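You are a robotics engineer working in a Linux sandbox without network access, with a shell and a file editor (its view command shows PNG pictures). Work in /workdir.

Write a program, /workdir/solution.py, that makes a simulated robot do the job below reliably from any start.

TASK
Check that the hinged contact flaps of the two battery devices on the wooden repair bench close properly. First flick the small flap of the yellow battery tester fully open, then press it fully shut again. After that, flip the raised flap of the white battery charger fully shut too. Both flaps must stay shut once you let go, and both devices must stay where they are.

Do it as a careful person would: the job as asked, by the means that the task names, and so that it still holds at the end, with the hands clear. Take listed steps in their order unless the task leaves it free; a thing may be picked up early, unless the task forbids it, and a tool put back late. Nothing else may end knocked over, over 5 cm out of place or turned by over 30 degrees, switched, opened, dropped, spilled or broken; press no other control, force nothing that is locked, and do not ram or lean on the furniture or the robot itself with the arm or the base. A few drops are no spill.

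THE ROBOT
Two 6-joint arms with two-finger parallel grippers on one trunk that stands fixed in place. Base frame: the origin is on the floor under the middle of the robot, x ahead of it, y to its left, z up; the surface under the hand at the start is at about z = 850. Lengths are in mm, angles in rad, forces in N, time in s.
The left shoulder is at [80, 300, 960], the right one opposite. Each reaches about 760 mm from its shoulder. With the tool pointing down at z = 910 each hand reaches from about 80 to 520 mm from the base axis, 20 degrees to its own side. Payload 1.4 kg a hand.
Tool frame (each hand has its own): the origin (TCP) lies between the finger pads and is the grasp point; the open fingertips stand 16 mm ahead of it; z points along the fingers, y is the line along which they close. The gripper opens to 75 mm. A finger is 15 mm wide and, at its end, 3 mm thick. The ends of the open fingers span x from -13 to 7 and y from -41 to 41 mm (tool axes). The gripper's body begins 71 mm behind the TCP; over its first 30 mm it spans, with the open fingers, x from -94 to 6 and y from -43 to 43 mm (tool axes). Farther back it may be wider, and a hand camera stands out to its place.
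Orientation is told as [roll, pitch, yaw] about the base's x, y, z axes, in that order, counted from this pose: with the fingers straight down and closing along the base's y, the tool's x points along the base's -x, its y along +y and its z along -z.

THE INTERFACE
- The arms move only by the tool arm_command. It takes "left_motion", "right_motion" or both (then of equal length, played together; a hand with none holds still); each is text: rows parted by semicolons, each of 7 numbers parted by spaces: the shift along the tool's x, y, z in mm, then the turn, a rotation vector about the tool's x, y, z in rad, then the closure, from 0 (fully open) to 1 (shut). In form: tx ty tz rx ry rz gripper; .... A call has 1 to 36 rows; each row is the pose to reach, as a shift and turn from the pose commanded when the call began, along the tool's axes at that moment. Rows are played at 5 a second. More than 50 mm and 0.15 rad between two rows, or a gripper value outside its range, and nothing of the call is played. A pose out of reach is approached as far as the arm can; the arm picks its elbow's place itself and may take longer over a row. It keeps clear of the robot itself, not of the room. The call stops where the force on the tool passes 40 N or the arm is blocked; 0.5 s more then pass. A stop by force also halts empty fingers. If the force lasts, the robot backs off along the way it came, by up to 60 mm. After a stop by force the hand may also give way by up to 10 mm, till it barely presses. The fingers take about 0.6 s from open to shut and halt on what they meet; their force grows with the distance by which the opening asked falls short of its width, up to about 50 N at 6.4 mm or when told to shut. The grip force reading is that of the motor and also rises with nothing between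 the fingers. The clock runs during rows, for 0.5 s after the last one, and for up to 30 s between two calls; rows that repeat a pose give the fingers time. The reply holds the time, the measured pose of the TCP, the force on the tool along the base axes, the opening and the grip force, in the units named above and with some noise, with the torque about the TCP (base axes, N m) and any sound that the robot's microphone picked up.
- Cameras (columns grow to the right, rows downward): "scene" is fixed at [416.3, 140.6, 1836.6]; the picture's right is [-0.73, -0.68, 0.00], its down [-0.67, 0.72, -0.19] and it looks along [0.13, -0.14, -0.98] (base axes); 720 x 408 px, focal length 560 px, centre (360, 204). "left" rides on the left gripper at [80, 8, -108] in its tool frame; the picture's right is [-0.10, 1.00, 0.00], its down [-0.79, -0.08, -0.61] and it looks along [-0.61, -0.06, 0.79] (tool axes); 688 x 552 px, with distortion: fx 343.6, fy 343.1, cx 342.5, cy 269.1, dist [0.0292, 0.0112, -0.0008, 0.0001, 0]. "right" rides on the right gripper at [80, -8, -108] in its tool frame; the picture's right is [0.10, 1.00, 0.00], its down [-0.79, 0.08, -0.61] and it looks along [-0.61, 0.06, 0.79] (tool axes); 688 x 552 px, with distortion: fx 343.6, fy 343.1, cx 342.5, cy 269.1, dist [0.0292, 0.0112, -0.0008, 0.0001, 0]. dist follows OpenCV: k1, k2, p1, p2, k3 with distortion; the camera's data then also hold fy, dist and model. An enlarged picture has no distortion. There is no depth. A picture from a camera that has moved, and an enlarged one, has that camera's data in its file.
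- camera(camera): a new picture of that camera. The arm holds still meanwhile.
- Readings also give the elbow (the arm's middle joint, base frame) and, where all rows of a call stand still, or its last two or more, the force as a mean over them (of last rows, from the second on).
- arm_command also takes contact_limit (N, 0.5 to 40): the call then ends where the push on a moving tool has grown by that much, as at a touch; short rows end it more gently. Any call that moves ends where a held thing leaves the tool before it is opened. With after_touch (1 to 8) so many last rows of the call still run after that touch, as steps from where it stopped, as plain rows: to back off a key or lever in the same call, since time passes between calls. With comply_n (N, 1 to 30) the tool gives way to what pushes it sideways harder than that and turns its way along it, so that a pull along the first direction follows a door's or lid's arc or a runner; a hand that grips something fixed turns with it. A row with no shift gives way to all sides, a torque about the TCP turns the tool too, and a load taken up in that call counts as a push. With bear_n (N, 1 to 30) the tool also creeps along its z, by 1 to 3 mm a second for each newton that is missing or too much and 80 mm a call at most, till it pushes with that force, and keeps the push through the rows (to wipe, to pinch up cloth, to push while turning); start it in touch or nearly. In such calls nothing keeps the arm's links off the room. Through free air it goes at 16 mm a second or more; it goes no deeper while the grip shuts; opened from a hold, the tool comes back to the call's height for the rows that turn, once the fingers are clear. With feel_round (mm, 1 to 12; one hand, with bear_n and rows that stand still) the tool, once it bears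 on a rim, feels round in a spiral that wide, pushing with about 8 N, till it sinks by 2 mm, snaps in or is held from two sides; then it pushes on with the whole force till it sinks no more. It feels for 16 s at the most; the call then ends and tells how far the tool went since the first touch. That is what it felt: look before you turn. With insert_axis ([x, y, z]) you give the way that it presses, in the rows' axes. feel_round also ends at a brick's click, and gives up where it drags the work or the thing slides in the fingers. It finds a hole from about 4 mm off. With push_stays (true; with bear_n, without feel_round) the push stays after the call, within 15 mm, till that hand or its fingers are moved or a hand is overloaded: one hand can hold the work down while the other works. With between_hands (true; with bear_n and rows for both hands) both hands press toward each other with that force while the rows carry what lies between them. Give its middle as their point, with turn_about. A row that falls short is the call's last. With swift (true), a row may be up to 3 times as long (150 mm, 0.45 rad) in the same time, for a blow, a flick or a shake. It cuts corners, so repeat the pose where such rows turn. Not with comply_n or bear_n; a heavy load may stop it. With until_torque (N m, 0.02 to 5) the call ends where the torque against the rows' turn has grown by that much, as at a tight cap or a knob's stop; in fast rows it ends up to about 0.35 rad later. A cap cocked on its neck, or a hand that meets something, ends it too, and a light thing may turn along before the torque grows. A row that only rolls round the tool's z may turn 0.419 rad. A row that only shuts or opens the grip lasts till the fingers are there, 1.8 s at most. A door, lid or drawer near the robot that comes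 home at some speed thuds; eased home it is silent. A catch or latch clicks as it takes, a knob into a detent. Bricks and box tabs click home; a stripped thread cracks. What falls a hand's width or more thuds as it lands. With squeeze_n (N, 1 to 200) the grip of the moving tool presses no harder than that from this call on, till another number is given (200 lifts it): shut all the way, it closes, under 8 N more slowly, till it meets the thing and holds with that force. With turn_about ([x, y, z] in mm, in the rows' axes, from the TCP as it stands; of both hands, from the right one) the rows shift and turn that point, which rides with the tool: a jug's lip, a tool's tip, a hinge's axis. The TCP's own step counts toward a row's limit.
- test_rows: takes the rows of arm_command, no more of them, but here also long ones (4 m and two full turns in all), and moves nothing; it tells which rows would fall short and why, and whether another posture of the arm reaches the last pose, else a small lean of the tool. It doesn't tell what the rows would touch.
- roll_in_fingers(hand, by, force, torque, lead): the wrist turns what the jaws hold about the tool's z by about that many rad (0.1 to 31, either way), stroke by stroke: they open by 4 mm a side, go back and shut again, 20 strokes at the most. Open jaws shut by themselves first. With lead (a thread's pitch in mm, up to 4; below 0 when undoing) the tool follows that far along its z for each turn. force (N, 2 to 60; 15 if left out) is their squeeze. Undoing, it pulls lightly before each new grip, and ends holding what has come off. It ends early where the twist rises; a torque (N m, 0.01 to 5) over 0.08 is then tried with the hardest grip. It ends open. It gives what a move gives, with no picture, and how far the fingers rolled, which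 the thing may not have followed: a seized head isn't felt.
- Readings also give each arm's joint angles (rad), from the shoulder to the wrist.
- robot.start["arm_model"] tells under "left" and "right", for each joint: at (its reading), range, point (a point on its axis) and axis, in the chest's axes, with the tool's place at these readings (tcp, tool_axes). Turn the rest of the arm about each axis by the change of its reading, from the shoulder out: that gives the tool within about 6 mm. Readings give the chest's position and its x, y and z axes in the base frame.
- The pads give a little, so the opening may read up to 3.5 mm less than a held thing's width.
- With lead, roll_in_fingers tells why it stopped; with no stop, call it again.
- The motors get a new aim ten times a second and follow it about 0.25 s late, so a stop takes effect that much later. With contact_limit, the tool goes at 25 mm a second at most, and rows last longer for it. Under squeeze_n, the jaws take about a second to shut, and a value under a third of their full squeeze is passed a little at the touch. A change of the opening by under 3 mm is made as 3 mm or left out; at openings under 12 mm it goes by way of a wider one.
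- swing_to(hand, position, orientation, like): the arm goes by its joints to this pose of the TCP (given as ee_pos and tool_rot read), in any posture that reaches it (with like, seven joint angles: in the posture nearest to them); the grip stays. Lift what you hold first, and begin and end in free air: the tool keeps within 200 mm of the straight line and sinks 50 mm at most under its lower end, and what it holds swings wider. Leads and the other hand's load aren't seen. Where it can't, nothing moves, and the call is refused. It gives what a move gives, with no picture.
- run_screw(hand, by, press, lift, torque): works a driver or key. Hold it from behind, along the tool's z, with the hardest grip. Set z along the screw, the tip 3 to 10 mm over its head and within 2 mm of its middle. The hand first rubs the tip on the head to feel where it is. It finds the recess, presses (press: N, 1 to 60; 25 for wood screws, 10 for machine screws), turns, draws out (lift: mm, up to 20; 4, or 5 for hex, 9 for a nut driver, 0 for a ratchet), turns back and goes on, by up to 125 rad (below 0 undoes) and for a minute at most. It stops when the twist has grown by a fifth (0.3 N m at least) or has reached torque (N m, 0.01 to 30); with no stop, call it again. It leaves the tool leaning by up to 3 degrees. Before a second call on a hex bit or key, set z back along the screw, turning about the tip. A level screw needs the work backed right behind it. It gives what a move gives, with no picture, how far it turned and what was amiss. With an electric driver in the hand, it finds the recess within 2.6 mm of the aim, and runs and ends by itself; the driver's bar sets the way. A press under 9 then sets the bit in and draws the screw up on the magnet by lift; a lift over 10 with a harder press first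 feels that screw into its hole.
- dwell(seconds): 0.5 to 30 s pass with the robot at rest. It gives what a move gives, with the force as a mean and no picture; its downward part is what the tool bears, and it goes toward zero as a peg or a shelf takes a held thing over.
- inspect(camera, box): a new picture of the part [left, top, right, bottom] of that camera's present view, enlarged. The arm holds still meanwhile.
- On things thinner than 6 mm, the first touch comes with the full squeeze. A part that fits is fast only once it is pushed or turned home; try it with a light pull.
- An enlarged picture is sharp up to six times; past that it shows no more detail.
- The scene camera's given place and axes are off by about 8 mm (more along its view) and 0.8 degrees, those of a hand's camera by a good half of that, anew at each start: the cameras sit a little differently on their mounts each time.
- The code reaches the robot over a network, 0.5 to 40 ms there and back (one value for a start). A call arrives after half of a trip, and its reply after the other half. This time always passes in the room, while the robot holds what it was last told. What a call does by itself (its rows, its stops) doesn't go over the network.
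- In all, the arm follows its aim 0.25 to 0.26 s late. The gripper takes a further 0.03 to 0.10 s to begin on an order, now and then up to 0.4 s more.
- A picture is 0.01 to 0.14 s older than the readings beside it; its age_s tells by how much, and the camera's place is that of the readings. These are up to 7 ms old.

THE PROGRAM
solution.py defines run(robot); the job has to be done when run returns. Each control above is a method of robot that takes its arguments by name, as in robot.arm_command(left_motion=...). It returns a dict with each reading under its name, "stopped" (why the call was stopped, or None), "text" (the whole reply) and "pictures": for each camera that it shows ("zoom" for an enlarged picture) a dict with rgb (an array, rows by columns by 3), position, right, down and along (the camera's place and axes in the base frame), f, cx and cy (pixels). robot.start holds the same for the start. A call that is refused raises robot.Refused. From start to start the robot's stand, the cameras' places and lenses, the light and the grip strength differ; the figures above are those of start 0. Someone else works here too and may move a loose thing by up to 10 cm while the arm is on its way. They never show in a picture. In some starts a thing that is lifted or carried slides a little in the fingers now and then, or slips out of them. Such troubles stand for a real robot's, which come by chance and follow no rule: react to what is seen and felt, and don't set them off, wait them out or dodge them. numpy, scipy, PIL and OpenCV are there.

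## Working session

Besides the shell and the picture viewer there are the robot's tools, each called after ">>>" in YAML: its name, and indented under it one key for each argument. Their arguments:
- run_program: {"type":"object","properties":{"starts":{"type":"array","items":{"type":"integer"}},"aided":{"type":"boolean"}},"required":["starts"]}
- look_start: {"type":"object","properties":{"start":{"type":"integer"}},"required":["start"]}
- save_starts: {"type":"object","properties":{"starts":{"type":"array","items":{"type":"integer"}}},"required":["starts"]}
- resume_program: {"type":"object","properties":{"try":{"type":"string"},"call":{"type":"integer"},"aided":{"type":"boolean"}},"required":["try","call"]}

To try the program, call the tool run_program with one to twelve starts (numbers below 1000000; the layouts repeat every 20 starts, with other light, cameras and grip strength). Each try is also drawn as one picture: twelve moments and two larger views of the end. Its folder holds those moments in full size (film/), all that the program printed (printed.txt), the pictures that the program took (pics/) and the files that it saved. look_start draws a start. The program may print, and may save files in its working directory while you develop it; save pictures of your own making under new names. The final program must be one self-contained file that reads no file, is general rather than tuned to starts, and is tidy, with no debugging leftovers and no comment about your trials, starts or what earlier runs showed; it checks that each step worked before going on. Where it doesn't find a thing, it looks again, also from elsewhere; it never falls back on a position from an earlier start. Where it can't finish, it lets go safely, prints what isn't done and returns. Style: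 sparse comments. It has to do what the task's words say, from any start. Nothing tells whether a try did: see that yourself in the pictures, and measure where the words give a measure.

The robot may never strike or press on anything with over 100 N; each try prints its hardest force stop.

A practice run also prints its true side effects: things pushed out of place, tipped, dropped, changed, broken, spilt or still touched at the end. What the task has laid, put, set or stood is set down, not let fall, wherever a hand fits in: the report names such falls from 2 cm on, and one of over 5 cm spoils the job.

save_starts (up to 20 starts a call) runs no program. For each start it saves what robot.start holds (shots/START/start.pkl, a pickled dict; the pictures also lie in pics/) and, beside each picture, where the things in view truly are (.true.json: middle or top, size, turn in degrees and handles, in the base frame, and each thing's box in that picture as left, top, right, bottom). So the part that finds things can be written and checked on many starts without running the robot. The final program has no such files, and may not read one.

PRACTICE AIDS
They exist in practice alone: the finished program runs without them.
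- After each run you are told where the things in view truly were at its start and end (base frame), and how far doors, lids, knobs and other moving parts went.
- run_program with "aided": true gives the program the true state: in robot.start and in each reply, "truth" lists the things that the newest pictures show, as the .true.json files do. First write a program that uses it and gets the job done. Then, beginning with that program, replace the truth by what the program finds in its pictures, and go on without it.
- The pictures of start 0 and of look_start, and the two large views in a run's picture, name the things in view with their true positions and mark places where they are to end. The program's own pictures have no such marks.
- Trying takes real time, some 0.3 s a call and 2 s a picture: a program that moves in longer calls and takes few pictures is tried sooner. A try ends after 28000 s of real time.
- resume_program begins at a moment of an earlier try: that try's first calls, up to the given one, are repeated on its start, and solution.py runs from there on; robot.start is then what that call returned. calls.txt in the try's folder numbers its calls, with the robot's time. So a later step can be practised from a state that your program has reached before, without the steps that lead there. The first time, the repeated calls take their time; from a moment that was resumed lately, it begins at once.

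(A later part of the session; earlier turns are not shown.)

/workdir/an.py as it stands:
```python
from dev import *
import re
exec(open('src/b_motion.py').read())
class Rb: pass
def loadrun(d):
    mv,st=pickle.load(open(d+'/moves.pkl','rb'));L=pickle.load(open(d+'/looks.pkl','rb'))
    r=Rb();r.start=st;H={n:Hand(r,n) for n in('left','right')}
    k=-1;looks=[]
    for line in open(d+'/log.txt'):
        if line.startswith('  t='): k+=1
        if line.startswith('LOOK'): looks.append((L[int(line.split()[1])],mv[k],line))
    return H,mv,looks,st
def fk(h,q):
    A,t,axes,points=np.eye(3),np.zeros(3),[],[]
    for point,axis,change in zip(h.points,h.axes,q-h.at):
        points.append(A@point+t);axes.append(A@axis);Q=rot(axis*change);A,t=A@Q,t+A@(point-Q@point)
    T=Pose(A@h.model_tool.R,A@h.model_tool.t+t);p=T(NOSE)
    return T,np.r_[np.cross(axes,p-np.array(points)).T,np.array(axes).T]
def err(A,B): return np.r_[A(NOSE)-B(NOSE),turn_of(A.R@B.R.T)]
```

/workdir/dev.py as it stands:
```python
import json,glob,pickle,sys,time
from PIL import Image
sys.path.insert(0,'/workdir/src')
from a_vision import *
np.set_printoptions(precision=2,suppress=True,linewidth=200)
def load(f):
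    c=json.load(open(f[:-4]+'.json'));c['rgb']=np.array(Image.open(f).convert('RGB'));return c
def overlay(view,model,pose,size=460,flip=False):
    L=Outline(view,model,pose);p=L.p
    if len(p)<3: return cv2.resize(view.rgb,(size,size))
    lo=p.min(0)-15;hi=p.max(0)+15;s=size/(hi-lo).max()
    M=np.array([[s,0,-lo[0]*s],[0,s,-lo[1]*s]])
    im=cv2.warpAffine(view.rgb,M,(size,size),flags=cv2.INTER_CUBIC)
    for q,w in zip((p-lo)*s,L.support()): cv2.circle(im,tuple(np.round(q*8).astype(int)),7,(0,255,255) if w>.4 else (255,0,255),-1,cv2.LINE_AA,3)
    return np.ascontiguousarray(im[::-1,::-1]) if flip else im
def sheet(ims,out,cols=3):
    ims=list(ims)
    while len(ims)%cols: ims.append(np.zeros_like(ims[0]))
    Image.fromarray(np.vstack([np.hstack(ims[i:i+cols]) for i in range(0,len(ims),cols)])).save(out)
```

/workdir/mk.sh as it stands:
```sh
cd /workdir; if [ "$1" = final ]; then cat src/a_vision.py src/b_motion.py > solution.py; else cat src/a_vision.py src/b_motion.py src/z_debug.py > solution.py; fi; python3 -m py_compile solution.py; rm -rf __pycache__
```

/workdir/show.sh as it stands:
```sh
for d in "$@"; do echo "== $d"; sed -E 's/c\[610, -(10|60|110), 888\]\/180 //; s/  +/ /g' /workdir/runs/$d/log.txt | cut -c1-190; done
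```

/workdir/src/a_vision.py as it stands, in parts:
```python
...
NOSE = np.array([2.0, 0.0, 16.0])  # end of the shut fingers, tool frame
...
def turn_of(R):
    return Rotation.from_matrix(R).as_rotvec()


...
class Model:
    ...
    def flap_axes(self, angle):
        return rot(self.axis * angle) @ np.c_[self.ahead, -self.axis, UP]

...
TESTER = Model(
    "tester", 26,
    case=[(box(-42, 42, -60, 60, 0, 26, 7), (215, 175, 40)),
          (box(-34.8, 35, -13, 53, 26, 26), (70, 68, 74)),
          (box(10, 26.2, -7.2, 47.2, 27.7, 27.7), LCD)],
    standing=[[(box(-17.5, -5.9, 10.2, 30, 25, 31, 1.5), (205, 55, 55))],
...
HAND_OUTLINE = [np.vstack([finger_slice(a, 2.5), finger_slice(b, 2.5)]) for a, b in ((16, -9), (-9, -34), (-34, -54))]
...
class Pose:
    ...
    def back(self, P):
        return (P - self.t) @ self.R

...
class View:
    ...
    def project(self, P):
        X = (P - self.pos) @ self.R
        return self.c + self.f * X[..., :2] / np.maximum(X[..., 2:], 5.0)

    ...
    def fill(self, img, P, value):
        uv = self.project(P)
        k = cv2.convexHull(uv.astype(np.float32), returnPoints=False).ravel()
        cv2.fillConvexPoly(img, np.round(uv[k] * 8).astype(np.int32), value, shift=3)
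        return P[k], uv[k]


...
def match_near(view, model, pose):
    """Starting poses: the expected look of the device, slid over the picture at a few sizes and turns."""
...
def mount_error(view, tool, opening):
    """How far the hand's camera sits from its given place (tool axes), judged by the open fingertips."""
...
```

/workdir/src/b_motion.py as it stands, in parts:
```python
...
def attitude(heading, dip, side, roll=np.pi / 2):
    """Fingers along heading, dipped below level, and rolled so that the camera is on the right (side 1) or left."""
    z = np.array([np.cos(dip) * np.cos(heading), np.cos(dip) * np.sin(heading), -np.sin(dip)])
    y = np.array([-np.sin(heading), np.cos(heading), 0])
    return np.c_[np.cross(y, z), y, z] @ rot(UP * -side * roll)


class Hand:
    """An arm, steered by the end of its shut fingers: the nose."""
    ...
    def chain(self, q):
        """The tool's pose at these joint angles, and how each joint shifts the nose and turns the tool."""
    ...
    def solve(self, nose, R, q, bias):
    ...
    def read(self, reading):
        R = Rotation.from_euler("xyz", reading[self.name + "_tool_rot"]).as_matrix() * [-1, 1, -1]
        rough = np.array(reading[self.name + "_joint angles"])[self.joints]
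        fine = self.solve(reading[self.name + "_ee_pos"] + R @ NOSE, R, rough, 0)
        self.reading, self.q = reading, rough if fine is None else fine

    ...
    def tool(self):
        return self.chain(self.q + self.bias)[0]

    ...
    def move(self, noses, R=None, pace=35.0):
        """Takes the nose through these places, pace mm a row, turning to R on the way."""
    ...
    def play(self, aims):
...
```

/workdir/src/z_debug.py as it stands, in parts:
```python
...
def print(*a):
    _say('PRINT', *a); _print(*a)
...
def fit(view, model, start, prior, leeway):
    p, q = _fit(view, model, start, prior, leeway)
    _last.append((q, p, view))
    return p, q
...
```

```bash
cd /workdir && sh show.sh 010_start2 010_start5
```

```text
== 010_start2
SURVEY 0 tester q=0.91 (array([610.8, 100.8, 850. ]), -0.7) -8.1
PLAN plan_opening left heading -21 dip 25
 t=3.1 l rel miss [-1.3 -0.7 1.1] lead [ -3 -8 -14 8 -1 -1] F [-1.2, 0.5, -2.0] char=115.0 t[611, 100, 889]/-90 test=-3.0 
 t=5.4 l rel miss [ 0.3 -0.7 1.2] lead [-5 -7 7 -4 -5 2] F [1.9, -1.0, 1.3] char=115.0 t[611, 100, 889]/-90 test=-3.0 
 t=9.6 l rel miss [-0. -0.7 -2.4] lead [ 4 8 14 -16 9 5] F [0.5, 0.1, 2.5] char=115.0 t[611, 100, 889]/-90 test=-3.0 
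LOOK 1 tester q=0.90 False place [642.9 89. 850.5] -1.2 change [ 22. -3.9 -40.8] bias [ 0. -0.7 -1.5 -4.9 -1.3 3.3] angle -2.2 char=115.0 t[611, 100, 889]/-90 test=-3.0
PLAN plan_opening left heading -21 dip 25
 t=11.3 l rel [ 94.7 -34.6 78.4] miss [-0.8 0.4 -1.6] lead [ 2 15 -14 6 2 -6] F [-3.9, 1.5, -0.3] char=115.0 t[611, 100, 889]/-90 test=-3.0 
LOOK 2 tester q=0.90 True place [643.4 87.3 850.5] -1.7 change [0.1 0.2 0.7] bias [ 0. -0.4 -1.7 -5. -1.7 3. ] angle -2.4 char=115.0 t[611, 100, 889]/-90 test=-3.0
 t=14.6 l rel [ 68. 0.9 -24.1] miss [-0. -0.9 -2.1] lead [ -6 10 -7 -20 -7 -5] F [-4.8, 1.2, 1.0] char=115.0 t[611, 100, 889]/-90 test=-3.0 
LOOK 3 tester q=0.95 True place [646.2 89.1 850.4] -1.7 change [1.4 1.4 0.5] bias [ 0. -0.3 -2.1 -4.5 -1.4 2.8] angle -6.1 char=115.0 t[611, 100, 889]/-90 test=-3.0
 t=17.1 l rel [ 29.9 -0.7 -22.3] miss [ 0.1 0.7 -0.3] lead [-4 13 -6 -2 -6 -5] F [-4.7, 0.8, 1.0] char=115.0 t[611, 100, 889]/-90 test=-3.0 
 t=19.9 l rel [-1.4 0.6 33.5] miss [ 0.1 -0.6 3.3] lead [-6 17 -8 8 -8 -5] F [-7.0, 1.7, 1.3] char=115.0 t[618, 96, 889]/-87 test=115.0 heard: thud 
 t=22.6 l rel [ 95. -32.7 81.1] miss [-0.7 -0.5 1.1] lead [ -6 -10 6 16 -7 -7] F [3.9, -1.3, 0.3] char=115.0 t[618, 96, 889]/-87 test=115.0 
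PLAN plan_shutting left heading -32 dip 15
 t=27.2 l rel [ 86.1 -51.3 80. ] miss [ 0.6 1.3 -0. ] lead [ -4 13 -10 -11 -6 -4] F [-5.1, -0.2, 0.1] char=115.0 t[618, 96, 889]/-87 test=115.0 
LOOK 4 tester q=0.97 False place [652.9 86.5 850.5] 1.4 change [ 6.4 -4.7 0.9] bias [ 0. -0.2 -1.8 -5.1 -1.6 3. ] angle 115.6 char=115.0 t[618, 96, 889]/-87 test=115.0
PLAN plan_shutting left heading -29 dip 15
 t=31.2 l rel [ 87.7 -49.8 77.9] miss [-1.1 -0.3 -2.1] lead [ 4 13 -16 8 7 2] F [-3.6, 1.8, -0.4] char=115.0 t[618, 96, 889]/-87 test=115.0 
LOOK 5 tester q=0.97 True place [652.7 84.4 850.5] 1.4 change [-0.8 -2.5 -0.2] bias [ 0. -0.2 -1.8 -5.2 -1.4 3. ] angle 115.3 char=115.0 t[618, 96, 889]/-87 test=115.0
PLAN plan_shutting left heading -29 dip 15
 t=35.4 l rel [ 85.9 -49.9 79.8] miss [ 0.7 -0.1 -0.2] lead [ 3 12 -12 5 3 -4] F [-4.0, 2.5, -0.3] char=115.0 t[618, 96, 889]/-87 test=115.0 
LOOK 6 tester q=0.95 True place [652.9 84.4 850.5] 1.4 change [-0.1 0.2 0.1] bias [ 0. -0.1 -1.8 -5.4 -1.4 3.1] angle 115.1 char=115.0 t[618, 96, 889]/-87 test=115.0
 t=38.5 l rel [-60.4 -0.5 66. ] miss [-1.6 -1.9 1. ] lead [ 1 22 -28 19 6 7] F [-9.8, 2.7, -1.3] char=115.0 t[618, 96, 889]/-87 test=115.0 
 t=40.6 l rel [-62. -3.7 18.3] miss [-0. 1.3 -6.7] lead [-2 15 6 -8 3 1] F [-0.5, 0.3, 1.6] char=115.0 t[618, 96, 889]/-87 test=115.0 
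 t=42.1 l rel [-61.1 -1. 19.4] miss [-0.9 -1.4 -5.6] lead [ 1 -18 -14 9 0 -8] F [0.5, -0.2, -2.7] char=115.0 t[618, 96, 889]/-87 test=115.0 
 t=43.6 l rel [-63.8 -2.4 34.2] miss [ 1.8 -0. 9.2] lead [ -3 -17 3 -5 -2 -5] F [12.1, -3.5, -1.2] char=115.0 t[618, 96, 889]/-87 test=115.0 
 t=45.1 l rel [-61.4 -1.6 23.6] miss [-0.5 -0.8 -1.4] lead [ 2 -6 8 2 1 1] F [5.3, -2.0, 0.7] char=115.0 t[618, 96, 889]/-87 test=115.0 
 t=48.7 l rel [27.9 -2. 20.9] miss [-0.9 -0.5 -4.1] lead [ 3 -18 8 -10 6 2] F [6.4, -1.6, -0.9] char=115.0 t[618, 96, 889]/-87 test=-3.0 heard: thud 
 t=51.1 l rel [25.7 -1.3 7.3] miss [ 2.3 -1. 11.3] lead [-1 21 14 11 6 -7] F [4.0, -1.7, 2.1] char=115.0 t[619, 95, 889]/-87 test=-3.0 
 t=53.8 l rel [ 88.3 -50.9 76.9] miss [-1.7 1. -3.1] lead [ -2 -12 3 17 -2 -6] F [4.3, -1.6, -0.1] char=115.0 t[619, 95, 889]/-87 test=-3.0 
== 010_start5
SURVEY 0 tester q=0.90 (array([623.2, 112.8, 850. ]), 0.2) -1.3
PLAN plan_opening left heading -20 dip 25
 t=3.1 l rel miss [0.7 0.1 3.5] lead [ 1 -11 1 0 1 0] F [-1.3, 0.1, -2.1] char=115.0 t[611, 100, 889]/-90 test=-3.0 
 t=5.2 l rel miss [-1.4 0.3 -0.1] lead [ 5 -5 3 -7 5 3] F [2.2, 1.1, 2.7] char=115.0 t[611, 100, 889]/-90 test=-3.0 
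 t=9.6 l rel miss [-2.1 -1. -1.7] lead [ 1 17 -10 -19 1 8] F [-4.3, 1.0, -0.1] char=115.0 t[611, 100, 889]/-90 test=-3.0 
LOOK 1 tester q=0.89 False place [590.8 97.6 849.5] -1.2 change [-21.9 -17.3 20. ] bias [ 0. -0. 0.8 3.8 0.1 0.2] angle -2.2 char=115.0 t[611, 100, 889]/-90 test=-3.0
PLAN plan_opening left heading -21 dip 25
 t=11.2 l rel [ 92.8 -34.2 83.3] miss [ 1.2 -0.1 3.3] lead [ 4 -11 16 -19 4 0] F [3.7, -0.3, 0.9] char=115.0 t[611, 100, 889]/-90 test=-3.0 
LOOK 2 tester q=0.90 True place [591.5 96.9 849.5] -1.2 change [ 0.4 -0.1 0.3] bias [0. 0.1 0.7 3.8 0. 0.3] angle -1.9 char=115.0 t[611, 100, 889]/-90 test=-3.0
 t=14.6 l rel [ 70.5 -1.1 -27.7] miss [-2.5 1.2 -5.7] lead [-2 7 -8 -6 -2 -4] F [-0.8, -0.6, 0.1] char=115.0 t[611, 100, 889]/-90 test=-3.0 
 t=16.0 l rel [ 68.8 -0. -24.3] miss [-0.8 0. -2.3] lead [ 2 -14 -12 3 0 2] F [-0.5, -0.6, -1.7] char=115.0 t[611, 100, 889]/-90 test=-3.0 
LOOK 3 tester q=0.94 True place [590.1 99.6 849.6] -1.5 change [1. 1.8 1.9] bias [ 0. -0.1 1.4 3.5 0. -0.1] angle -5.4 char=115.0 t[611, 100, 889]/-90 test=-3.0
 t=18.6 l rel [ 30.2 -0.1 -21.5] miss [-0.2 0.1 0.5] lead [ -4 15 -12 8 -7 -7] F [-5.1, 1.6, 0.5] char=115.0 t[611, 100, 889]/-90 test=-3.0 
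 t=21.1 l rel [-1.8 -0.8 29.1] miss [ 0.6 0.8 -1.2] lead [ -4 13 -13 13 -10 -10] F [-5.0, 1.1, -0.5] char=115.0 t[611, 100, 889]/-90 test=115.0 heard: thud 
 t=23.6 l rel [ 96.1 -33.9 77. ] miss [-1.9 0.3 -3. ] lead [ -3 -12 7 6 -6 -11] F [5.5, -2.0, 0.7] char=115.0 t[611, 100, 889]/-90 test=115.0 
PLAN plan_shutting left heading -47 dip 15
 t=26.8 l rel [ 70.9 -71.5 78.3] miss [-0.1 0.8 -1.7] lead [ -2 11 -13 9 -5 -8] F [-4.7, -1.1, 0.0] char=115.0 t[611, 100, 889]/-90 test=115.0 
LOOK 4 tester q=0.94 True place [593.1 100.5 849.8] -0.6 change [-1.7 -0. -2.1] bias [0. 0.3 1. 2.6 0.5 1.1] angle 116.2 char=115.0 t[611, 100, 889]/-90 test=115.0
PLAN plan_shutting left heading -46 dip 15
 t=29.1 l rel [ 72.2 -70.4 76.3] miss [-1.5 -0.3 -3.7] lead [ 3 -14 5 5 5 -7] F [5.0, -0.2, -1.5] char=115.0 t[611, 100, 889]/-90 test=115.0 
LOOK 5 tester q=0.93 True place [592.1 97.9 849.8] -0.8 change [-0.8 -2.5 1.2] bias [0. 0.4 1. 2.6 0.5 1. ] angle 115.8 char=115.0 t[611, 100, 889]/-90 test=115.0
 t=31.9 l rel [-48.5 -3.8 66.5] miss [-0.5 1.4 1.5] lead [ 5 22 -21 13 2 6] F [-8.2, 2.1, -0.3] char=115.0 t[611, 100, 889]/-90 test=115.0 
 t=34.0 l rel [-48. -2. 19.9] miss [-1. -0.4 -5.1] lead [ 4 17 6 -11 -7 0] F [0.2, -1.1, 1.9] char=115.0 t[611, 100, 889]/-90 test=115.0 
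 t=35.5 l rel [-50.8 -4.4 28.5] miss [1.8 2. 3.5] lead [ 0 -13 -1 -14 -5 -2] F [2.3, -0.4, -1.9] char=115.0 t[611, 100, 889]/-90 test=115.0 
 t=36.8 l rel [-49. -2.8 24.2] miss [-0. 0.4 -0.8] lead [ 3 -10 3 -6 1 6] F [6.7, -0.7, -1.1] char=115.0 t[611, 100, 889]/-90 test=115.0 
 t=40.0 l rel [27.7 -2.5 22. ] miss [-0.7 0.2 -3. ] lead [ 4 -16 10 -15 6 6] F [6.7, -0.6, -1.5] char=115.0 t[611, 100, 889]/-90 test=-3.0 heard: thud 
 t=42.3 l rel [26. -2. 3.8] miss [ 2. -0.4 7.8] lead [ 4 19 13 4 7 -1] F [0.1, 0.3, 2.4] char=115.0 t[611, 100, 889]/-90 test=-3.0 
 t=44.9 l rel [ 73.7 -71.1 76.3] miss [-2.7 0.7 -3.7] lead [ -3 -9 -4 15 -8 -12] F [4.1, -0.4, -0.1] char=115.0 t[611, 100, 889]/-90 test=-3.0 
PLAN plan_shutting left heading -46 dip 15
 t=46.7 l rel [ 71.4 -71.7 79.7] miss [-0.6 1. -0.3] lead [-2 15 -7 0 -6 1] F [-4.1, 0.0, 0.6] char=115.0 t[611, 100, 889]/-90 test=-3.0 
LOOK 6 tester q=0.91 True place [593.4 100.2 849.7] -0.5 change [ 1.1 2.1 -1.3] bias [0. 0.2 1. 2.7 0.6 1. ] angle -2.9 char=115.0 t[611, 100, 889]/-90 test=-3.0
 t=50.7 l rel [ 242.1 -230. 89.9] miss [-2.1 -1.5 1.4] lead [ 0 -8 14 0 6 -8] F [0.7, 1.4, 1.1] char=115.0 t[611, 100, 889]/-90 test=-3.0 
SURVEY 7 charger q=0.85 (array([622.1, -99.1, 850. ]), -0.2) 116.8
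PLAN plan_shutting right heading 15 dip 45
 t=53.8 r rel [236.5 366.4 7.2] miss [-0.1 -0.2 1.2] lead [ 1 -11 -9 8 0 1] F [-0.3, 0.8, -1.4] char=115.0 t[611, 100, 889]/-90 test=-3.0 
 t=56.1 r rel [237.6 365.3 85.7] miss [-1.2 0.9 -0.3] lead [ 1 -10 8 -12 5 5] F [2.8, -0.4, 2.6] char=115.0 t[611, 100, 889]/-90 test=-3.0 
 t=59.3 r rel [105.4 239.6 78.3] miss [2.7 1. 2. ] lead [ 2 9 -5 -6 3 2] F [-0.9, -0.5, 0.2] char=115.0 t[611, 100, 889]/-90 test=-3.0 
LOOK 8 charger q=0.93 False place [ 586.9 -105. 849.4] -1.0 change [-15.8 -3.7 17.7] bias [ 0. -0. 0.7 5.1 -0.5 0.9] angle 115.3 char=115.0 t[611, 100, 889]/-90 test=-3.0
PLAN plan_shutting right heading 14 dip 45
 t=61.1 r rel [-24.9 97.3 78.6] miss [-0.7 1. -1.4] lead [ 1 -14 8 -8 4 -4] F [6.7, -0.3, 1.6] char=115.0 t[611, 100, 889]/-90 test=-3.0 
LOOK 9 charger q=0.92 True place [ 588. -105.6 849.4] -0.9 change [-0. -1. 0.6] bias [ 0. 0.3 0.5 5. -0.5 0.9] angle 115.3 char=115.0 t[611, 100, 889]/-90 test=-3.0
 t=63.9 r rel [-32.5 21.5 64.2] miss [ 0.2 -0.5 -0.8] lead [ -2 11 -12 13 -2 -1] F [-4.8, -0.9, -1.8] char=115.0 t[611, 100, 889]/-90 test=-3.0 
 t=65.8 r rel [-30.9 23.2 23.3] miss [-1.4 1.1 -1.7] lead [ 2 13 6 -10 7 4] F [0.3, 0.4, 2.6] char=115.0 t[611, 100, 889]/-90 test=-3.0 
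 t=69.2 r rel [26.5 22. 24.6] miss [-0.2 -0.5 -0.4] lead [ 5 11 -7 2 7 6] F [-3.9, -1.6, -0.9] char=-3.0 t[611, 100, 889]/-90 test=-3.0 heard: thud 
 t=71.7 r rel [29. 18.9 3.3] miss [2.8 0.9 7.3] lead [ 5 22 13 1 8 4] F [-0.2, -1.1, 2.6] char=-3.0 t[611, 100, 889]/-90 test=-3.0 
 t=74.4 r rel [-25.1 98.9 79.2] miss [-2.3 0.7 -0.8] lead [ -6 -10 11 3 -6 -2] F [2.9, 0.8, 2.5] char=-3.0 t[611, 100, 889]/-90 test=-3.0 
PLAN plan_shutting right heading 14 dip 45
 t=75.6 r rel [-25.4 94.5 81.1] miss [2.1 0.5 1.1] lead [ -5 6 2 -12 -3 2] F [-3.1, 0.0, -1.0] char=-3.0 t[611, 100, 889]/-90 test=-3.0 
LOOK 10 charger q=0.74 True place [ 590.6 -109.5 849.4] -1.1 change [ 1.6 -2.6 -1. ] bias [ 0. 0.3 0.4 4.9 -0.2 0.6] angle -2.4 char=-3.0 t[611, 100, 889]/-90 test=-3.0
 t=79.8 r rel [-145. 193.2 91. ] miss [-2.3 -1.5 0.7] lead [ -4 -10 14 -2 0 -5] F [4.5, -0.5, 2.2] char=-3.0 t[611, 100, 889]/-90 test=-3.0 
```

```bash
cd /workdir && cut -c1-200 runs/010_start2/calls.txt | head -16; python3 - <<'E'
from an import *
np.set_printoptions(precision=1)
mv,st=pickle.load(open('runs/010_start2/moves.pkl','rb'))
r=Rb();r.start=st;h=Hand(r,'left')
a,b=mv[5],mv[6]
h.q,h.aim,h.bias=a['q'],a['aim'],a['bias'];h.facing=h.tool.R;h.grip=1
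out=[]
h.play=lambda aims: out.extend(aims)
h.move(list(b['noses']),pace=12)
piv=b['noses'][0]+[30,0,4]
for q in out: print(np.degrees(q), h.chain(q+h.bias)[0](NOSE)-piv)
print(np.degrees(b['aim']))
E
```

```text
1 0.1 s camera
2 3.1 s arm_command
3 5.4 s arm_command
4 9.6 s arm_command
5 9.6 s camera
6 11.3 s arm_command
7 11.3 s camera
8 14.6 s arm_command
9 14.6 s camera
10 17.1 s arm_command
11 19.9 s arm_command
12 22.6 s arm_command
13 27.2 s arm_command
14 27.2 s camera
15 31.2 s arm_command
16 31.2 s camera
[ 17.6  43.   93.6 -15.1  88.   85.5] [-28.5  -1.6 -11.6]
[ 17.6  41.9  93.1 -13.5  88.1  85.5] [-28.8  -1.9  -2.4]
[ 17.7  41.9  93.1 -13.5  88.4  85.7] [-28.4  -1.7  -2.4]
[ 17.7  41.   92.5 -12.   88.4  85.7] [-28.7  -2.    6.7]
[ 17.6  40.   91.6 -10.   88.3  85.6] [-28.1  -0.8  17.3]
[ 17.2  40.   91.6 -10.   87.7  85.2] [-27.7   1.2  17.2]
[17.1 39.8 89.4 -7.7 87.6 85.2] [-23.9   1.2  27.1]
[17.1 41.3 89.4 -7.7 87.6 85.2] [-24.2   1.3  10.5]
[16.9 42.  86.2 -5.2 87.4 85.1] [-17.1   1.1  18.2]
[16.6 43.6 82.3 -2.9 87.1 85. ] [-7.8  0.9 23. ]
[16.3 45.8 78.1 -0.9 86.9 84.8] [ 2.5  0.6 24.3]
[16.3 45.8 78.1 -0.9 86.9 84.8] [ 2.5  0.6 24.3]
[16.3 45.7 78.6 -1.6 86.9 84.9]
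```

```bash
cd /workdir && cat > mkexp.py <<'E'
from an import *
import sys
mv,st=pickle.load(open('runs/010_start2/moves.pkl','rb'))
r=Rb();r.start=st;h=Hand(r,'left')
a,b=mv[5],mv[6]
h.q,h.aim,h.bias=a['q'],a['aim'],a['bias'];h.facing=attitude(np.radians(-21.7),np.radians(25),1);h.grip=1
out=[]
h.play=lambda aims: out.extend(aims)
h.move(list(b['noses']),pace=12)
print(np.degrees(out[-1]),np.degrees(b['aim']))
piv=b['noses'][0]+[30,0,4]
s=open('src/a_vision.py').read()+open('src/b_motion.py').read()+f'''
import pickle
def run(robot):
    np.set_printoptions(precision=1,suppress=True)
    rb=type('R',(),dict(start=pickle.loads({pickle.dumps({k:v for k,v in st.items() if k!='truth'})!r})))
    h=Hand(rb,'left');h.robot=robot;h.read(robot.start);h.aim=np.array({a['aim'].tolist()});h.bias=np.array({a['bias'].tolist()});h.grip=1
    aims=np.array({np.array(out).tolist()})
    cuts={sys.argv[1]}
    for i,j in zip(cuts,cuts[1:]):
        h.play(list(aims[i:j]))
        print(j,h.nose-{piv.tolist()},np.round((h.aim-h.q)*1000),[(x['now']) if 'now' in x else (x['centre'],x['yaw']) for x in h.reading['truth'] if x['name'] in ('battery tester','battery tester contact flap')])
        robot.camera(camera='left')
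'''
open('solution.py','w').write(s)
E
python3 mkexp.py "[0,2,4,5,7,9,10,11,12]"
```

```text
[16.12 45.84 78.34 -1.5  86.25 84.57] [16.29 45.71 78.58 -1.63 86.88 84.87]
```

>>> resume_program:
  try: "010_start2"
  call: 10
  aided: true

```text
start 2: the program crashed; ended at 23 s after 15 calls; force stops 0; side effects: meter flap is still touched; picture: runs/011_start2/film.png
truly, at the start (base frame, mm): battery tester contact flap middle [632.0, 64.0, 930.0], turned to -3.0 degrees (shut 0.0, open 115.0); charger contact flap middle [609.0, -171.0, 946.0], turned to 115.0 degrees (shut 0.0, open 115.0); battery charger plug middle [532.0, -280.0, 871.0], turned 89.0 degrees; battery charger cord middle [619.0, -248.0, 862.0]; hand tools drawer middle [537.0, -168.0, 731.0], slid to 0.0 (shut 0.0, open 300.0); battery tester test button middle [598.0, 120.0, 878.0], slid to -0.0 (shut 0.0, open 3.0); charger charge button middle [565.0, -92.0, 875.0], slid to -0.0 (shut 0.0, open 3.0); components drawer middle [537.0, 475.0, 731.0], slid to 0.0 (shut 0.0, open 300.0); battery charger middle [610.0, -110.0, 888.0], turned 180.0 degrees; battery tester middle [611.0, 100.0, 889.0], turned -90.0 degrees; red test lead middle [699.0, 345.0, 853.0]; amplifier valve middle [695.0, 205.0, 893.0], turned -90.0 degrees; pickup bobbin middle [696.0, -145.0, 858.0], turned -94.0 degrees; pickup winder reset button middle [718.0, -420.0, 904.0], slid to -0.0 (shut 0.0, open 3.0); pickup bobbin middle [745.0, -145.0, 858.0], turned -89.0 degrees; winder faceplate middle [775.0, -305.0, 941.0], turned to 0.0 degrees (shut 0.0, open 360.0)
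truly, at the end (base frame, mm): battery tester contact flap middle [669.0, 63.0, 949.0], turned to 115.0 degrees (shut 0.0, open 115.0); charger contact flap middle [609.0, -171.0, 946.0], turned to 115.0 degrees (shut 0.0, open 115.0); battery tester middle [618.0, 96.0, 889.0], turned -88.0 degrees; battery tester test button middle [604.0, 116.0, 878.0], slid to -0.0 (shut 0.0, open 3.0); battery charger plug middle [532.0, -280.0, 871.0], turned 89.0 degrees; amplifier valve middle [695.0, 205.0, 893.0], turned -90.0 degrees; amplifier valve middle [780.0, 205.0, 893.0], turned -90.0 degrees; charger charge button middle [565.0, -92.0, 875.0], slid to -0.0 (shut 0.0, open 3.0); battery charger middle [610.0, -110.0, 888.0], turned 180.0 degrees; battery charger cord middle [619.0, -248.0, 862.0]; pickup bobbin middle [696.0, -145.0, 858.0], turned -94.0 degrees; hand tools drawer middle [537.0, -168.0, 731.0], slid to 0.0 (shut 0.0, open 300.0); pickup bobbin middle [745.0, -145.0, 858.0], turned -89.0 degrees; rechargeable battery middle [895.0, 85.0, 875.0], turned 90.0 degrees; rechargeable battery middle [895.0, 130.0, 875.0], turned 90.0 degrees; pickup bobbin middle [795.0, -145.0, 858.0], turned -83.0 degrees
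truly, parts that move: battery tester contact flap turns from 0 (shut) to 115 (open) degrees: -3 at the start, -3 to 115 on the way, 115 at the end; charger contact flap turns from 0 (shut) to 115 (open) degrees: 115 at the start, 115 to 115 on the way, 115 at the end; hand tools drawer slides from 0 (shut) to 300 (open) mm: 0 at the start, 0 to 0 on the way, 0 at the end; battery tester test button slides from 0 (shut) to 3 (open) mm: -0 at the start, -0 to -0 on the way, -0 at the end; charger charge button slides from 0 (shut) to 3 (open) mm: -0 at the start, -0 to -0 on the way, -0 at the end; components drawer slides from 0 (shut) to 300 (open) mm: 0 at the start, 0 to 0 on the way, 0 at the end; pickup winder reset button slides from 0 (shut) to 3 (open) mm: -0 at the start, -0 to -0 on the way, -0 at the end; winder faceplate turns from 0 (shut) to 360 (open) degrees: 0 at the start, 0 to 0 on the way, 0 at the end
2 [-30.8  -0.4 -16.5] [ -1. -17.  -6.  -3.  -2.  -3.] [-1.1, ([611.0, 100.0, 889.0], -90.0)]
4 [-30.5   0.2  -6.4] [ -3. -16.  -7.   0.  -0.  -1.] [12.4, ([611.0, 100.0, 889.0], -90.0)]
5 [-29.9   0.4   3.2] [ -3. -18.  -6.  -2.  -2.  -2.] [24.1, ([611.0, 100.0, 889.0], -90.0)]
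7 [-27.3   0.4   9.9] [ -5.   9. -14.  -1.  -7.  -4.] [36.2, ([611.0, 100.0, 889.0], -90.0)]
9 [-9.9 -0.8 28.4] [ -6.  15. -13.   7.  -8.  -7.] [115.0, ([611.0, 100.0, 889.0], -90.0)]
10 [-0.1 -1.2 33.1] [ -4.  21. -14.   7.   1.  -6.] [115.0, ([617.0, 97.0, 889.0], -88.0)]
11 [ 0.7 -1.4 33.6] [ -4.  19. -12.  10.  -2.  -6.] [115.0, ([618.0, 96.0, 889.0], -88.0)]
Traceback (most recent call last):
  File "solution.py", line 693, in run
    h.play(list(aims[i:j]))
    ~~~~~~^^^^^^^^^^^^^^^^^
  File "solution.py", line 465, in play
    self.read(self.robot.arm_command(**{self.name + "_motion": text}))
              ~~~~~~~~~~~~~~~~~~~~~~^^^^^^^^^^^^^^^^^^^^^^^^^^^^^^^^^
Refused: motion must be text of numbers, spaces and semicolons
```

```bash
cd /workdir && sh mk.sh && ls runs/011_start2/pics/ && python3 - <<'E'
from PIL import Image
import glob
fs=sorted(glob.glob('/workdir/runs/011_start2/pics/*left.png'))[-6:]
W=Image.new('RGB',(1440,960))
for i,f in enumerate(fs):
    im=Image.open(f).convert('RGB').crop((220,40,460,280)).resize((480,480),Image.LANCZOS).rotate(90)
    W.paste(im,(i%3*480,i//3*480))
W.save('/tmp/a.png')
E
```

```text
016_left.json
016_left.png
018_left.json
018_left.png
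020_left.json
020_left.png
022_left.json
022_left.png
024_left.json
024_left.png
027_left.json
027_left.png
029_left.json
029_left.png
```

View /tmp/a.png

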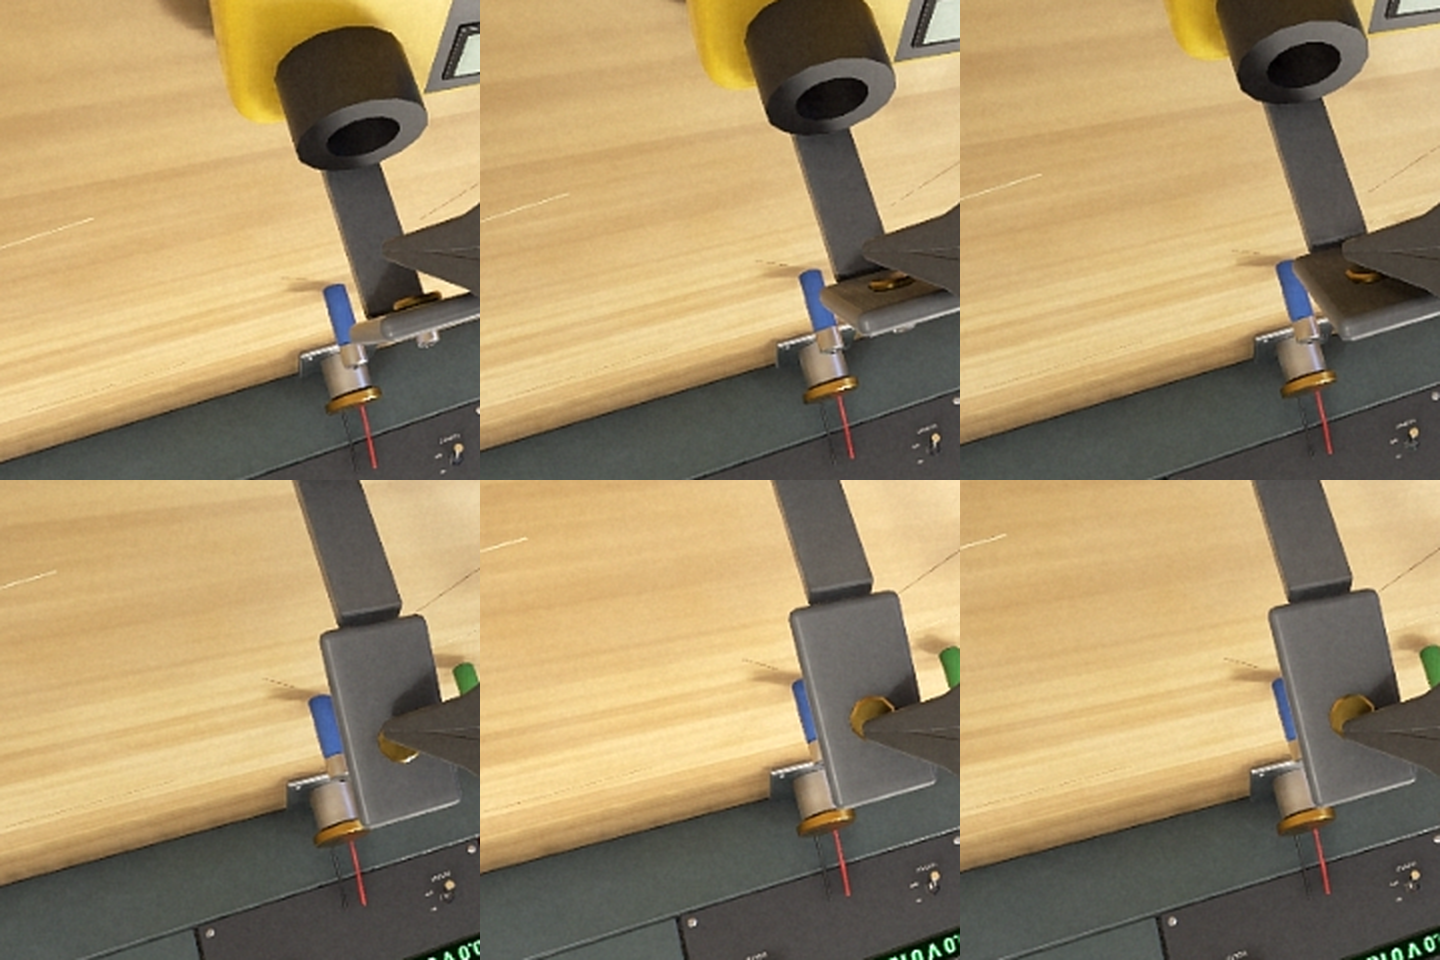

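```bash
cd /workdir && cat > t5.py <<'E'
from an import *
np.set_printoptions(precision=1)
for s in range(20):
    st=pickle.load(open(f'shots/{s}/start.pkl','rb'));r=Rb();r.start=st;o=[]
    for n in('left','right'):
        h=Hand(r,n);v=View(st['pictures'][n]);e=mount_error(v,h.tool,st[n+'_gripper_width'])
        o+=[n[0],e,h.tool.back(v.pos),round(v.f,1),st[n+'_gripper_width']]
    print(s,*o)
st=pickle.load(open(f'shots/2/start.pkl','rb'));r=Rb();r.start=st;h=Hand(r,'left');v=View(st['pictures']['left']);e=mount_error(v,h.tool,st['left_gripper_width'])
cam=Pose(h.tool.R.T@v.R,h.tool.back(v.pos)+e);given=Pose(cam.R,cam.t-e)
ims=[]
for f,ang in zip(sorted(glob.glob('runs/011_start2/pics/*left.png')),(-1,12,24,36,115,115,115)):
    v=View(load(f));tool=Pose(v.R@given.R.T,[0,0,0]);tool.t=v.pos-tool.R@given.t
    v.pos=tool(cam.t)
    for P in HAND_OUTLINE: v.fill(v.hidden,tool(P),1)
    L=pickle.load(open('runs/010_start2/looks.pkl','rb'))[1]
    p0=Pose(L['pR'],L['pt'])
    p,q=max((fit(v,TESTER,p,p0,[30,30,30,.1,.1,.1]) for p in [p0]+match_near(v,TESTER,p0)),key=lambda x:x[1])
    print(f[-12:],round(q,2),p.angle and np.degrees(p.angle).round(1),(p.back(tool(NOSE))-TESTER.pivot)@TESTER.flap_axes(0))
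    im=v.rgb.copy()
    for x in([6,-3,16],[6,3,16],[-2,-3,16],[-2,3,16]): cv2.circle(im,tuple(np.round(v.project(tool(np.array(x)))*8).astype(int)),6,(255,0,0),-1,cv2.LINE_AA,3)
    ims.append(cv2.resize(im[120:240,290:410],(480,480),interpolation=cv2.INTER_CUBIC))
sheet(ims[-3:],'/tmp/a.png',3)
E
python3 t5.py
```

```text
0 l [-4.6 -0.6  8.1] [  80.5    7.9 -107.4] 343.6 74.9 r [ 3.9 -1.2 -3.9] [  79.8   -7.9 -106.3] 343.6 74.9
1 l [ 2.1 -4.4  3.8] [  79.1    7.5 -107.6] 343.6 74.9 r [ 4.6 -1.5 -3.9] [  79.5   -8.1 -106.7] 343.6 74.9
2 l [-0.5  2.2  2.8] [  79.6    8.3 -107.6] 343.6 75.1 r [-1.4 -2.7  2.7] [  79.9   -7.7 -106.7] 343.6 75.1
3 l [ 4.4 -1.2  5.2] [  80.4    7.2 -107.8] 343.6 75.0 r [ 7.8  1.8 -3.8] [  79.9   -7.9 -106.3] 343.6 75.0
4 l [-0.  -2.   3.9] [  80.3    8.2 -107.3] 343.6 74.9 r [ 0.6  2.8 -2.1] [  79.9   -7.7 -106.5] 343.6 74.9
5 l [-1.1  1.3  3.8] [  79.6    7.4 -107.5] 343.6 75.1 r [ 0.2  0.5 -3.3] [  79.9   -8.1 -106.6] 343.6 75.1
6 l [-3.3 -3.4  3. ] [  79.2    8.2 -107.8] 343.6 74.9 r [ 1.6 -2.4 -2.3] [  79.8   -7.6 -106.9] 343.6 74.9
7 l [-2.5  1.   0.4] [  80.1    8.4 -107.5] 343.6 75.0 r [-2.5  6.6  1.3] [  79.7   -7.8 -106.8] 343.6 75.0
8 l [ 5.   3.3 -4.9] [  79.7    7.3 -107.4] 343.6 74.9 r [-6.4  4.5  6.6] [  80.    -7.7 -106.7] 343.6 74.9
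9 l [1.1 0.2 5.7] [  80.6    7.7 -107.6] 343.6 75.0 r [-2.7 -1.1 -6.6] [  80.2   -7.6 -106.4] 343.6 75.0
10 l [-1.1  2.7  7.8] [  79.8    7.5 -107.6] 343.6 75.1 r [-1.  -1.7  4.1] [  79.7   -7.8 -106.9] 343.6 75.1
11 l [-3.2  1.2 -0.5] [  79.5    8.  -107.2] 343.6 75.0 r [-0.7  1.3 -0.6] [  80.    -8.  -107.2] 343.6 75.0
12 l [-0.9 -2.3 -1. ] [  79.4    8.1 -107.6] 343.6 75.1 r [-5.4 -0.2  6.1] [  79.6   -7.8 -106.8] 343.6 75.1
13 l [-1.8 -2.2 -2.6] [  79.6    8.8 -107.1] 343.6 74.9 r [  5.4  -1.7 -13.1] [  78.3   -7.6 -104.2] 343.6 74.9
14 l [-0.1  1.5  0.9] [  80.2    7.9 -107.7] 343.6 75.0 r [-0.3  2.7  4.5] [  79.6   -7.7 -107.1] 343.6 75.0
15 l [-1.2 -2.1 -2.9] [  80.5    8.  -107.2] 343.6 75.1 r [-4.6  0.6  3.2] [  79.8   -7.6 -106.7] 343.6 75.1
16 l [-0.  -1.2  0.7] [  79.5    8.3 -107.3] 343.6 75.0 r [ 3.   5.5 -4.2] [  79.8   -8.  -106.6] 343.6 75.0
17 l [-3.8 -0.3  8.2] [  80.6    7.8 -107.3] 343.6 75.1 r [ 3.4 -1.3 -0.4] [  80.    -7.6 -106.4] 343.6 75.1
18 l [ 6.5  3.5 -4. ] [  79.7    7.5 -107.3] 343.6 75.0 r [-2.5  0.1 -0.7] [  80.    -8.  -106.7] 343.6 75.0
19 l [ 1.9  2.7 -5.9] [  79.9    8.4 -107.4] 343.6 75.0 r [-0.1 -2.9  5.1] [  79.7   -7.7 -106.9] 343.6 75.0
016_left.png 0.95 -0.1 [ 25.    0.1 -19.9]
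018_left.png 0.98 13.6 [24.7  0.4 -9.9]
020_left.png 0.95 47.7 [23.7  0.6 -0.7]
022_left.png 0.95 60.7 [20.   0.5  5.7]
024_left.png 0.95 114.8 [-0.8  1.2 22.6]
027_left.png 0.92 114.4 [-4.6 -0.1 26.4]
029_left.png 0.92 114.2 [-4.8 -0.2 26.7]
```

View /tmp/a.png

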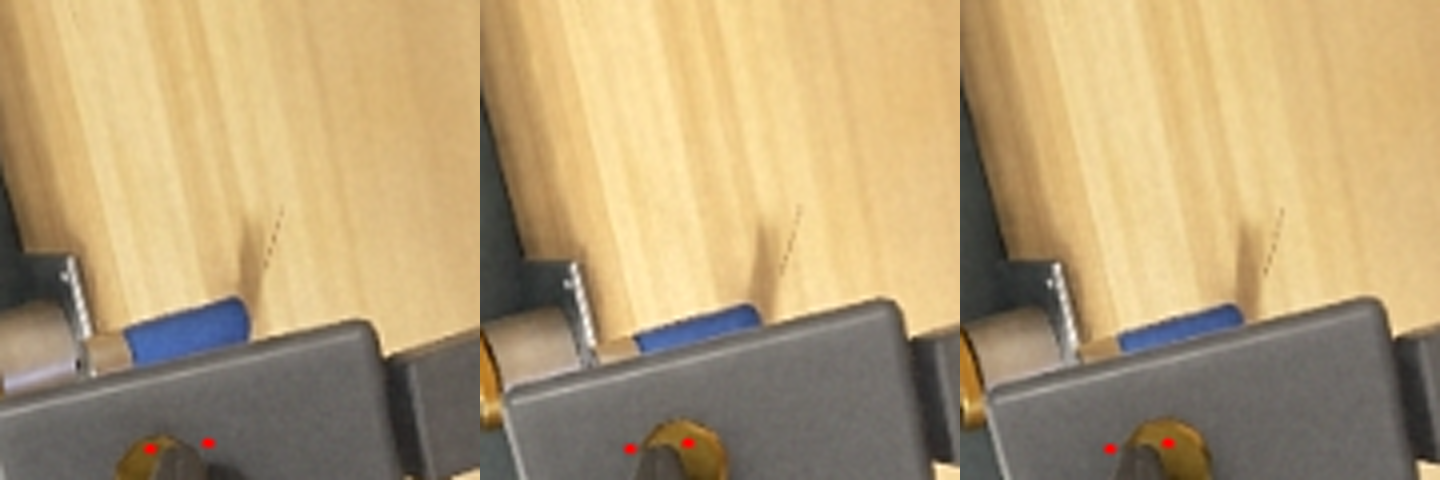

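```bash
cd /workdir && cat > t6.py <<'E'
from an import *
from scipy.optimize import least_squares
np.set_printoptions(precision=1)
st=pickle.load(open(f'shots/2/start.pkl','rb'));r=Rb();r.start=st;h=Hand(r,'left');v=View(st['pictures']['left']);e=mount_error(v,h.tool,st['left_gripper_width'])
cam=Pose(h.tool.R.T@v.R,h.tool.back(v.pos)+e);given=Pose(cam.R,cam.t-e)
L=pickle.load(open('runs/010_start2/looks.pkl','rb'))[1];p0=Pose(L['pR'],L['pt'])
D=[]
for run in ('009','010','011'):
  for f in sorted(glob.glob(f'runs/{run}_start2/pics/*left.png')):
    if f[-12:-9]=='000': continue
    v=View(load(f));tool=Pose(v.R@given.R.T,[0,0,0]);tool.t=v.pos-tool.R@given.t
    v.pos=tool(cam.t)
    for P in HAND_OUTLINE: v.fill(v.hidden,tool(P),1)
    p,q=max((fit(v,TESTER,p,p0,[30,30,30,.1,.1,.1]) for p in [p0]+match_near(v,TESTER,p0)),key=lambda x:x[1])
    qq=h.solve(tool(NOSE),tool.R,np.array([0,.6,1.6,-.2,1.5,1.4]),0)
    D.append((f,qq,p.back(tool(NOSE)),p.R.T@tool.R,tool))
    print(f[5:8],f[-12:-9],round(q,2),p.angle and np.degrees(p.angle).round(1),'q',np.degrees(qq),'read nose',tool(NOSE),'rel',D[-1][2]-TESTER.pivot,'diff',tool(NOSE)-D[-1][2],'lean',np.degrees(turn_of(p.R)))
pickle.dump(D,open('/tmp/D.pkl','wb'))
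E
python3 t6.py
```

```text
009 006 0.9 -2.4 q [ 15.1  11.4 114.4 -11.1  84.9  87.5] read nose [ 558.9  100.9 1017.1] rel [-117.3   39.5  126.8] diff [633.8  97.7 809.6] lean [ 5.7  6.1 -1.1]
009 009 0.94 -3.0 q [ 19.3  38.4 103.8 -19.4  89.9  86.6] read nose [607.1  60.  869.4] rel [-61.3  -4.3 -24.2] diff [626.  100.5 812.9] lean [ 5.8  5.9 -1.7]
009 020 0.96 106.0 q [ 15.8  19.6 106.4  -3.7  87.3  84.7] read nose [578.9  97.2 974.7] rel [-95.4  33.7  82.9] diff [631.9  99.7 811. ] lean [ 5.6  6.2 -0.4]
009 023 0.97 115.3 q [  7.   24.9 104.  -12.5  64.4  57.6] read nose [588.9 120.6 971.6] rel [-86.9  59.6  74.7] diff [633.4  97.2 816.1] lean [ 4.3  5.8 -0. ]
009 033 0.91 -3.1 q [  7.3  26.  103.  -14.6  64.8  58.8] read nose [597.8 117.  976.6] rel [-77.9  56.2  80.4] diff [633.2  97.  815.5] lean [ 4.2  5.8 -1.1]
010 006 0.9 -2.2 q [ 15.3  12.4 114.6 -11.5  84.8  87.8] read nose [ 559.3   99.1 1008.6] rel [-116.3   37.5  118.3] diff [633.2  97.8 809.5] lean [ 5.6  6.1 -1.2]
010 009 0.9 -2.4 q [ 15.6  19.7 107.2  -4.4  86.6  84.3] read nose [576.7  97.1 969.9] rel [-94.8  34.4  77.7] diff [629.1  98.9 811.4] lean [ 5.6  6.2 -1.7]
010 011 0.95 -6.1 q [ 19.2  37.2 106.3 -20.9  89.9  86. ] read nose [600.   62.8 868.7] rel [-69.4  -2.3 -24.6] diff [627.  101.4 812.5] lean [ 5.6  5.8 -1.9]
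010 018 0.97 115.7 q [  9.2  23.8 107.7 -18.4  69.8  60.9] read nose [590.7 112.6 973.4] rel [-92.5  56.1  79. ] diff [640.8  92.7 813.6] lean [4.8 5.8 2. ]
010 021 0.97 115.4 q [ 10.9  24.  107.4 -18.3  74.5  62.5] read nose [595.2 107.2 971.3] rel [-86.9  52.3  78.1] diff [639.7  91.2 812.4] lean [5.  6.  1.8]
010 023 0.95 115.2 q [ 11.3  24.1 106.9 -18.1  74.9  62.3] read nose [596.4 104.7 973. ] rel [-85.8  49.7  79.7] diff [639.8  91.2 812.5] lean [5.1 6.1 1.8]
011 016 0.95 -0.1 q [ 17.4  43.   93.4 -13.6  87.7  85.3] read nose [639.4  62.7 876.2] rel [-25.   -0.1 -19.9] diff [622.1  99.1 815.4] lean [ 5.5  5.8 -1.9]
011 018 0.98 13.6 q [ 17.3  41.9  92.9 -12.1  87.6  85.2] read nose [640.2  63.3 886. ] rel [-24.7  -0.4  -9.9] diff [622.5  99.9 815.1] lean [ 5.6  5.9 -1.7]
011 020 0.95 47.7 q [ 17.3  41.   91.9 -10.2  87.6  85.2] read nose [641.   63.2 895.4] rel [-23.7  -0.6  -0.7] diff [622.3 100.  815.4] lean [ 5.6  5.9 -1.8]
011 022 0.95 60.7 q [17.2 40.9 90.3 -8.1 87.6 85.2] read nose [643.7  63.1 902. ] rel [-20.   -0.5   5.7] diff [621.3  99.8 815.5] lean [ 5.5  5.9 -1.8]
011 024 0.95 114.8 q [16.7 42.8 83.2 -3.8 87.  85.1] read nose [662.3  61.6 920.1] rel [ 0.8 -1.2 22.6] diff [619.1  99.  816.7] lean [ 5.4  5.6 -2. ]
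011 027 0.92 114.4 q [16.3 44.6 79.2 -2.  86.2 84.9] read nose [672.6  60.9 924.5] rel [ 4.6  0.1 26.4] diff [625.6  97.  817.4] lean [5.5 5.5 0.3]
011 029 0.92 114.2 q [16.3 44.8 78.9 -2.  86.3 84.9] read nose [673.5  60.8 925.1] rel [ 4.8  0.2 26.7] diff [626.3  96.8 817.6] lean [5.6 5.5 0.4]
```

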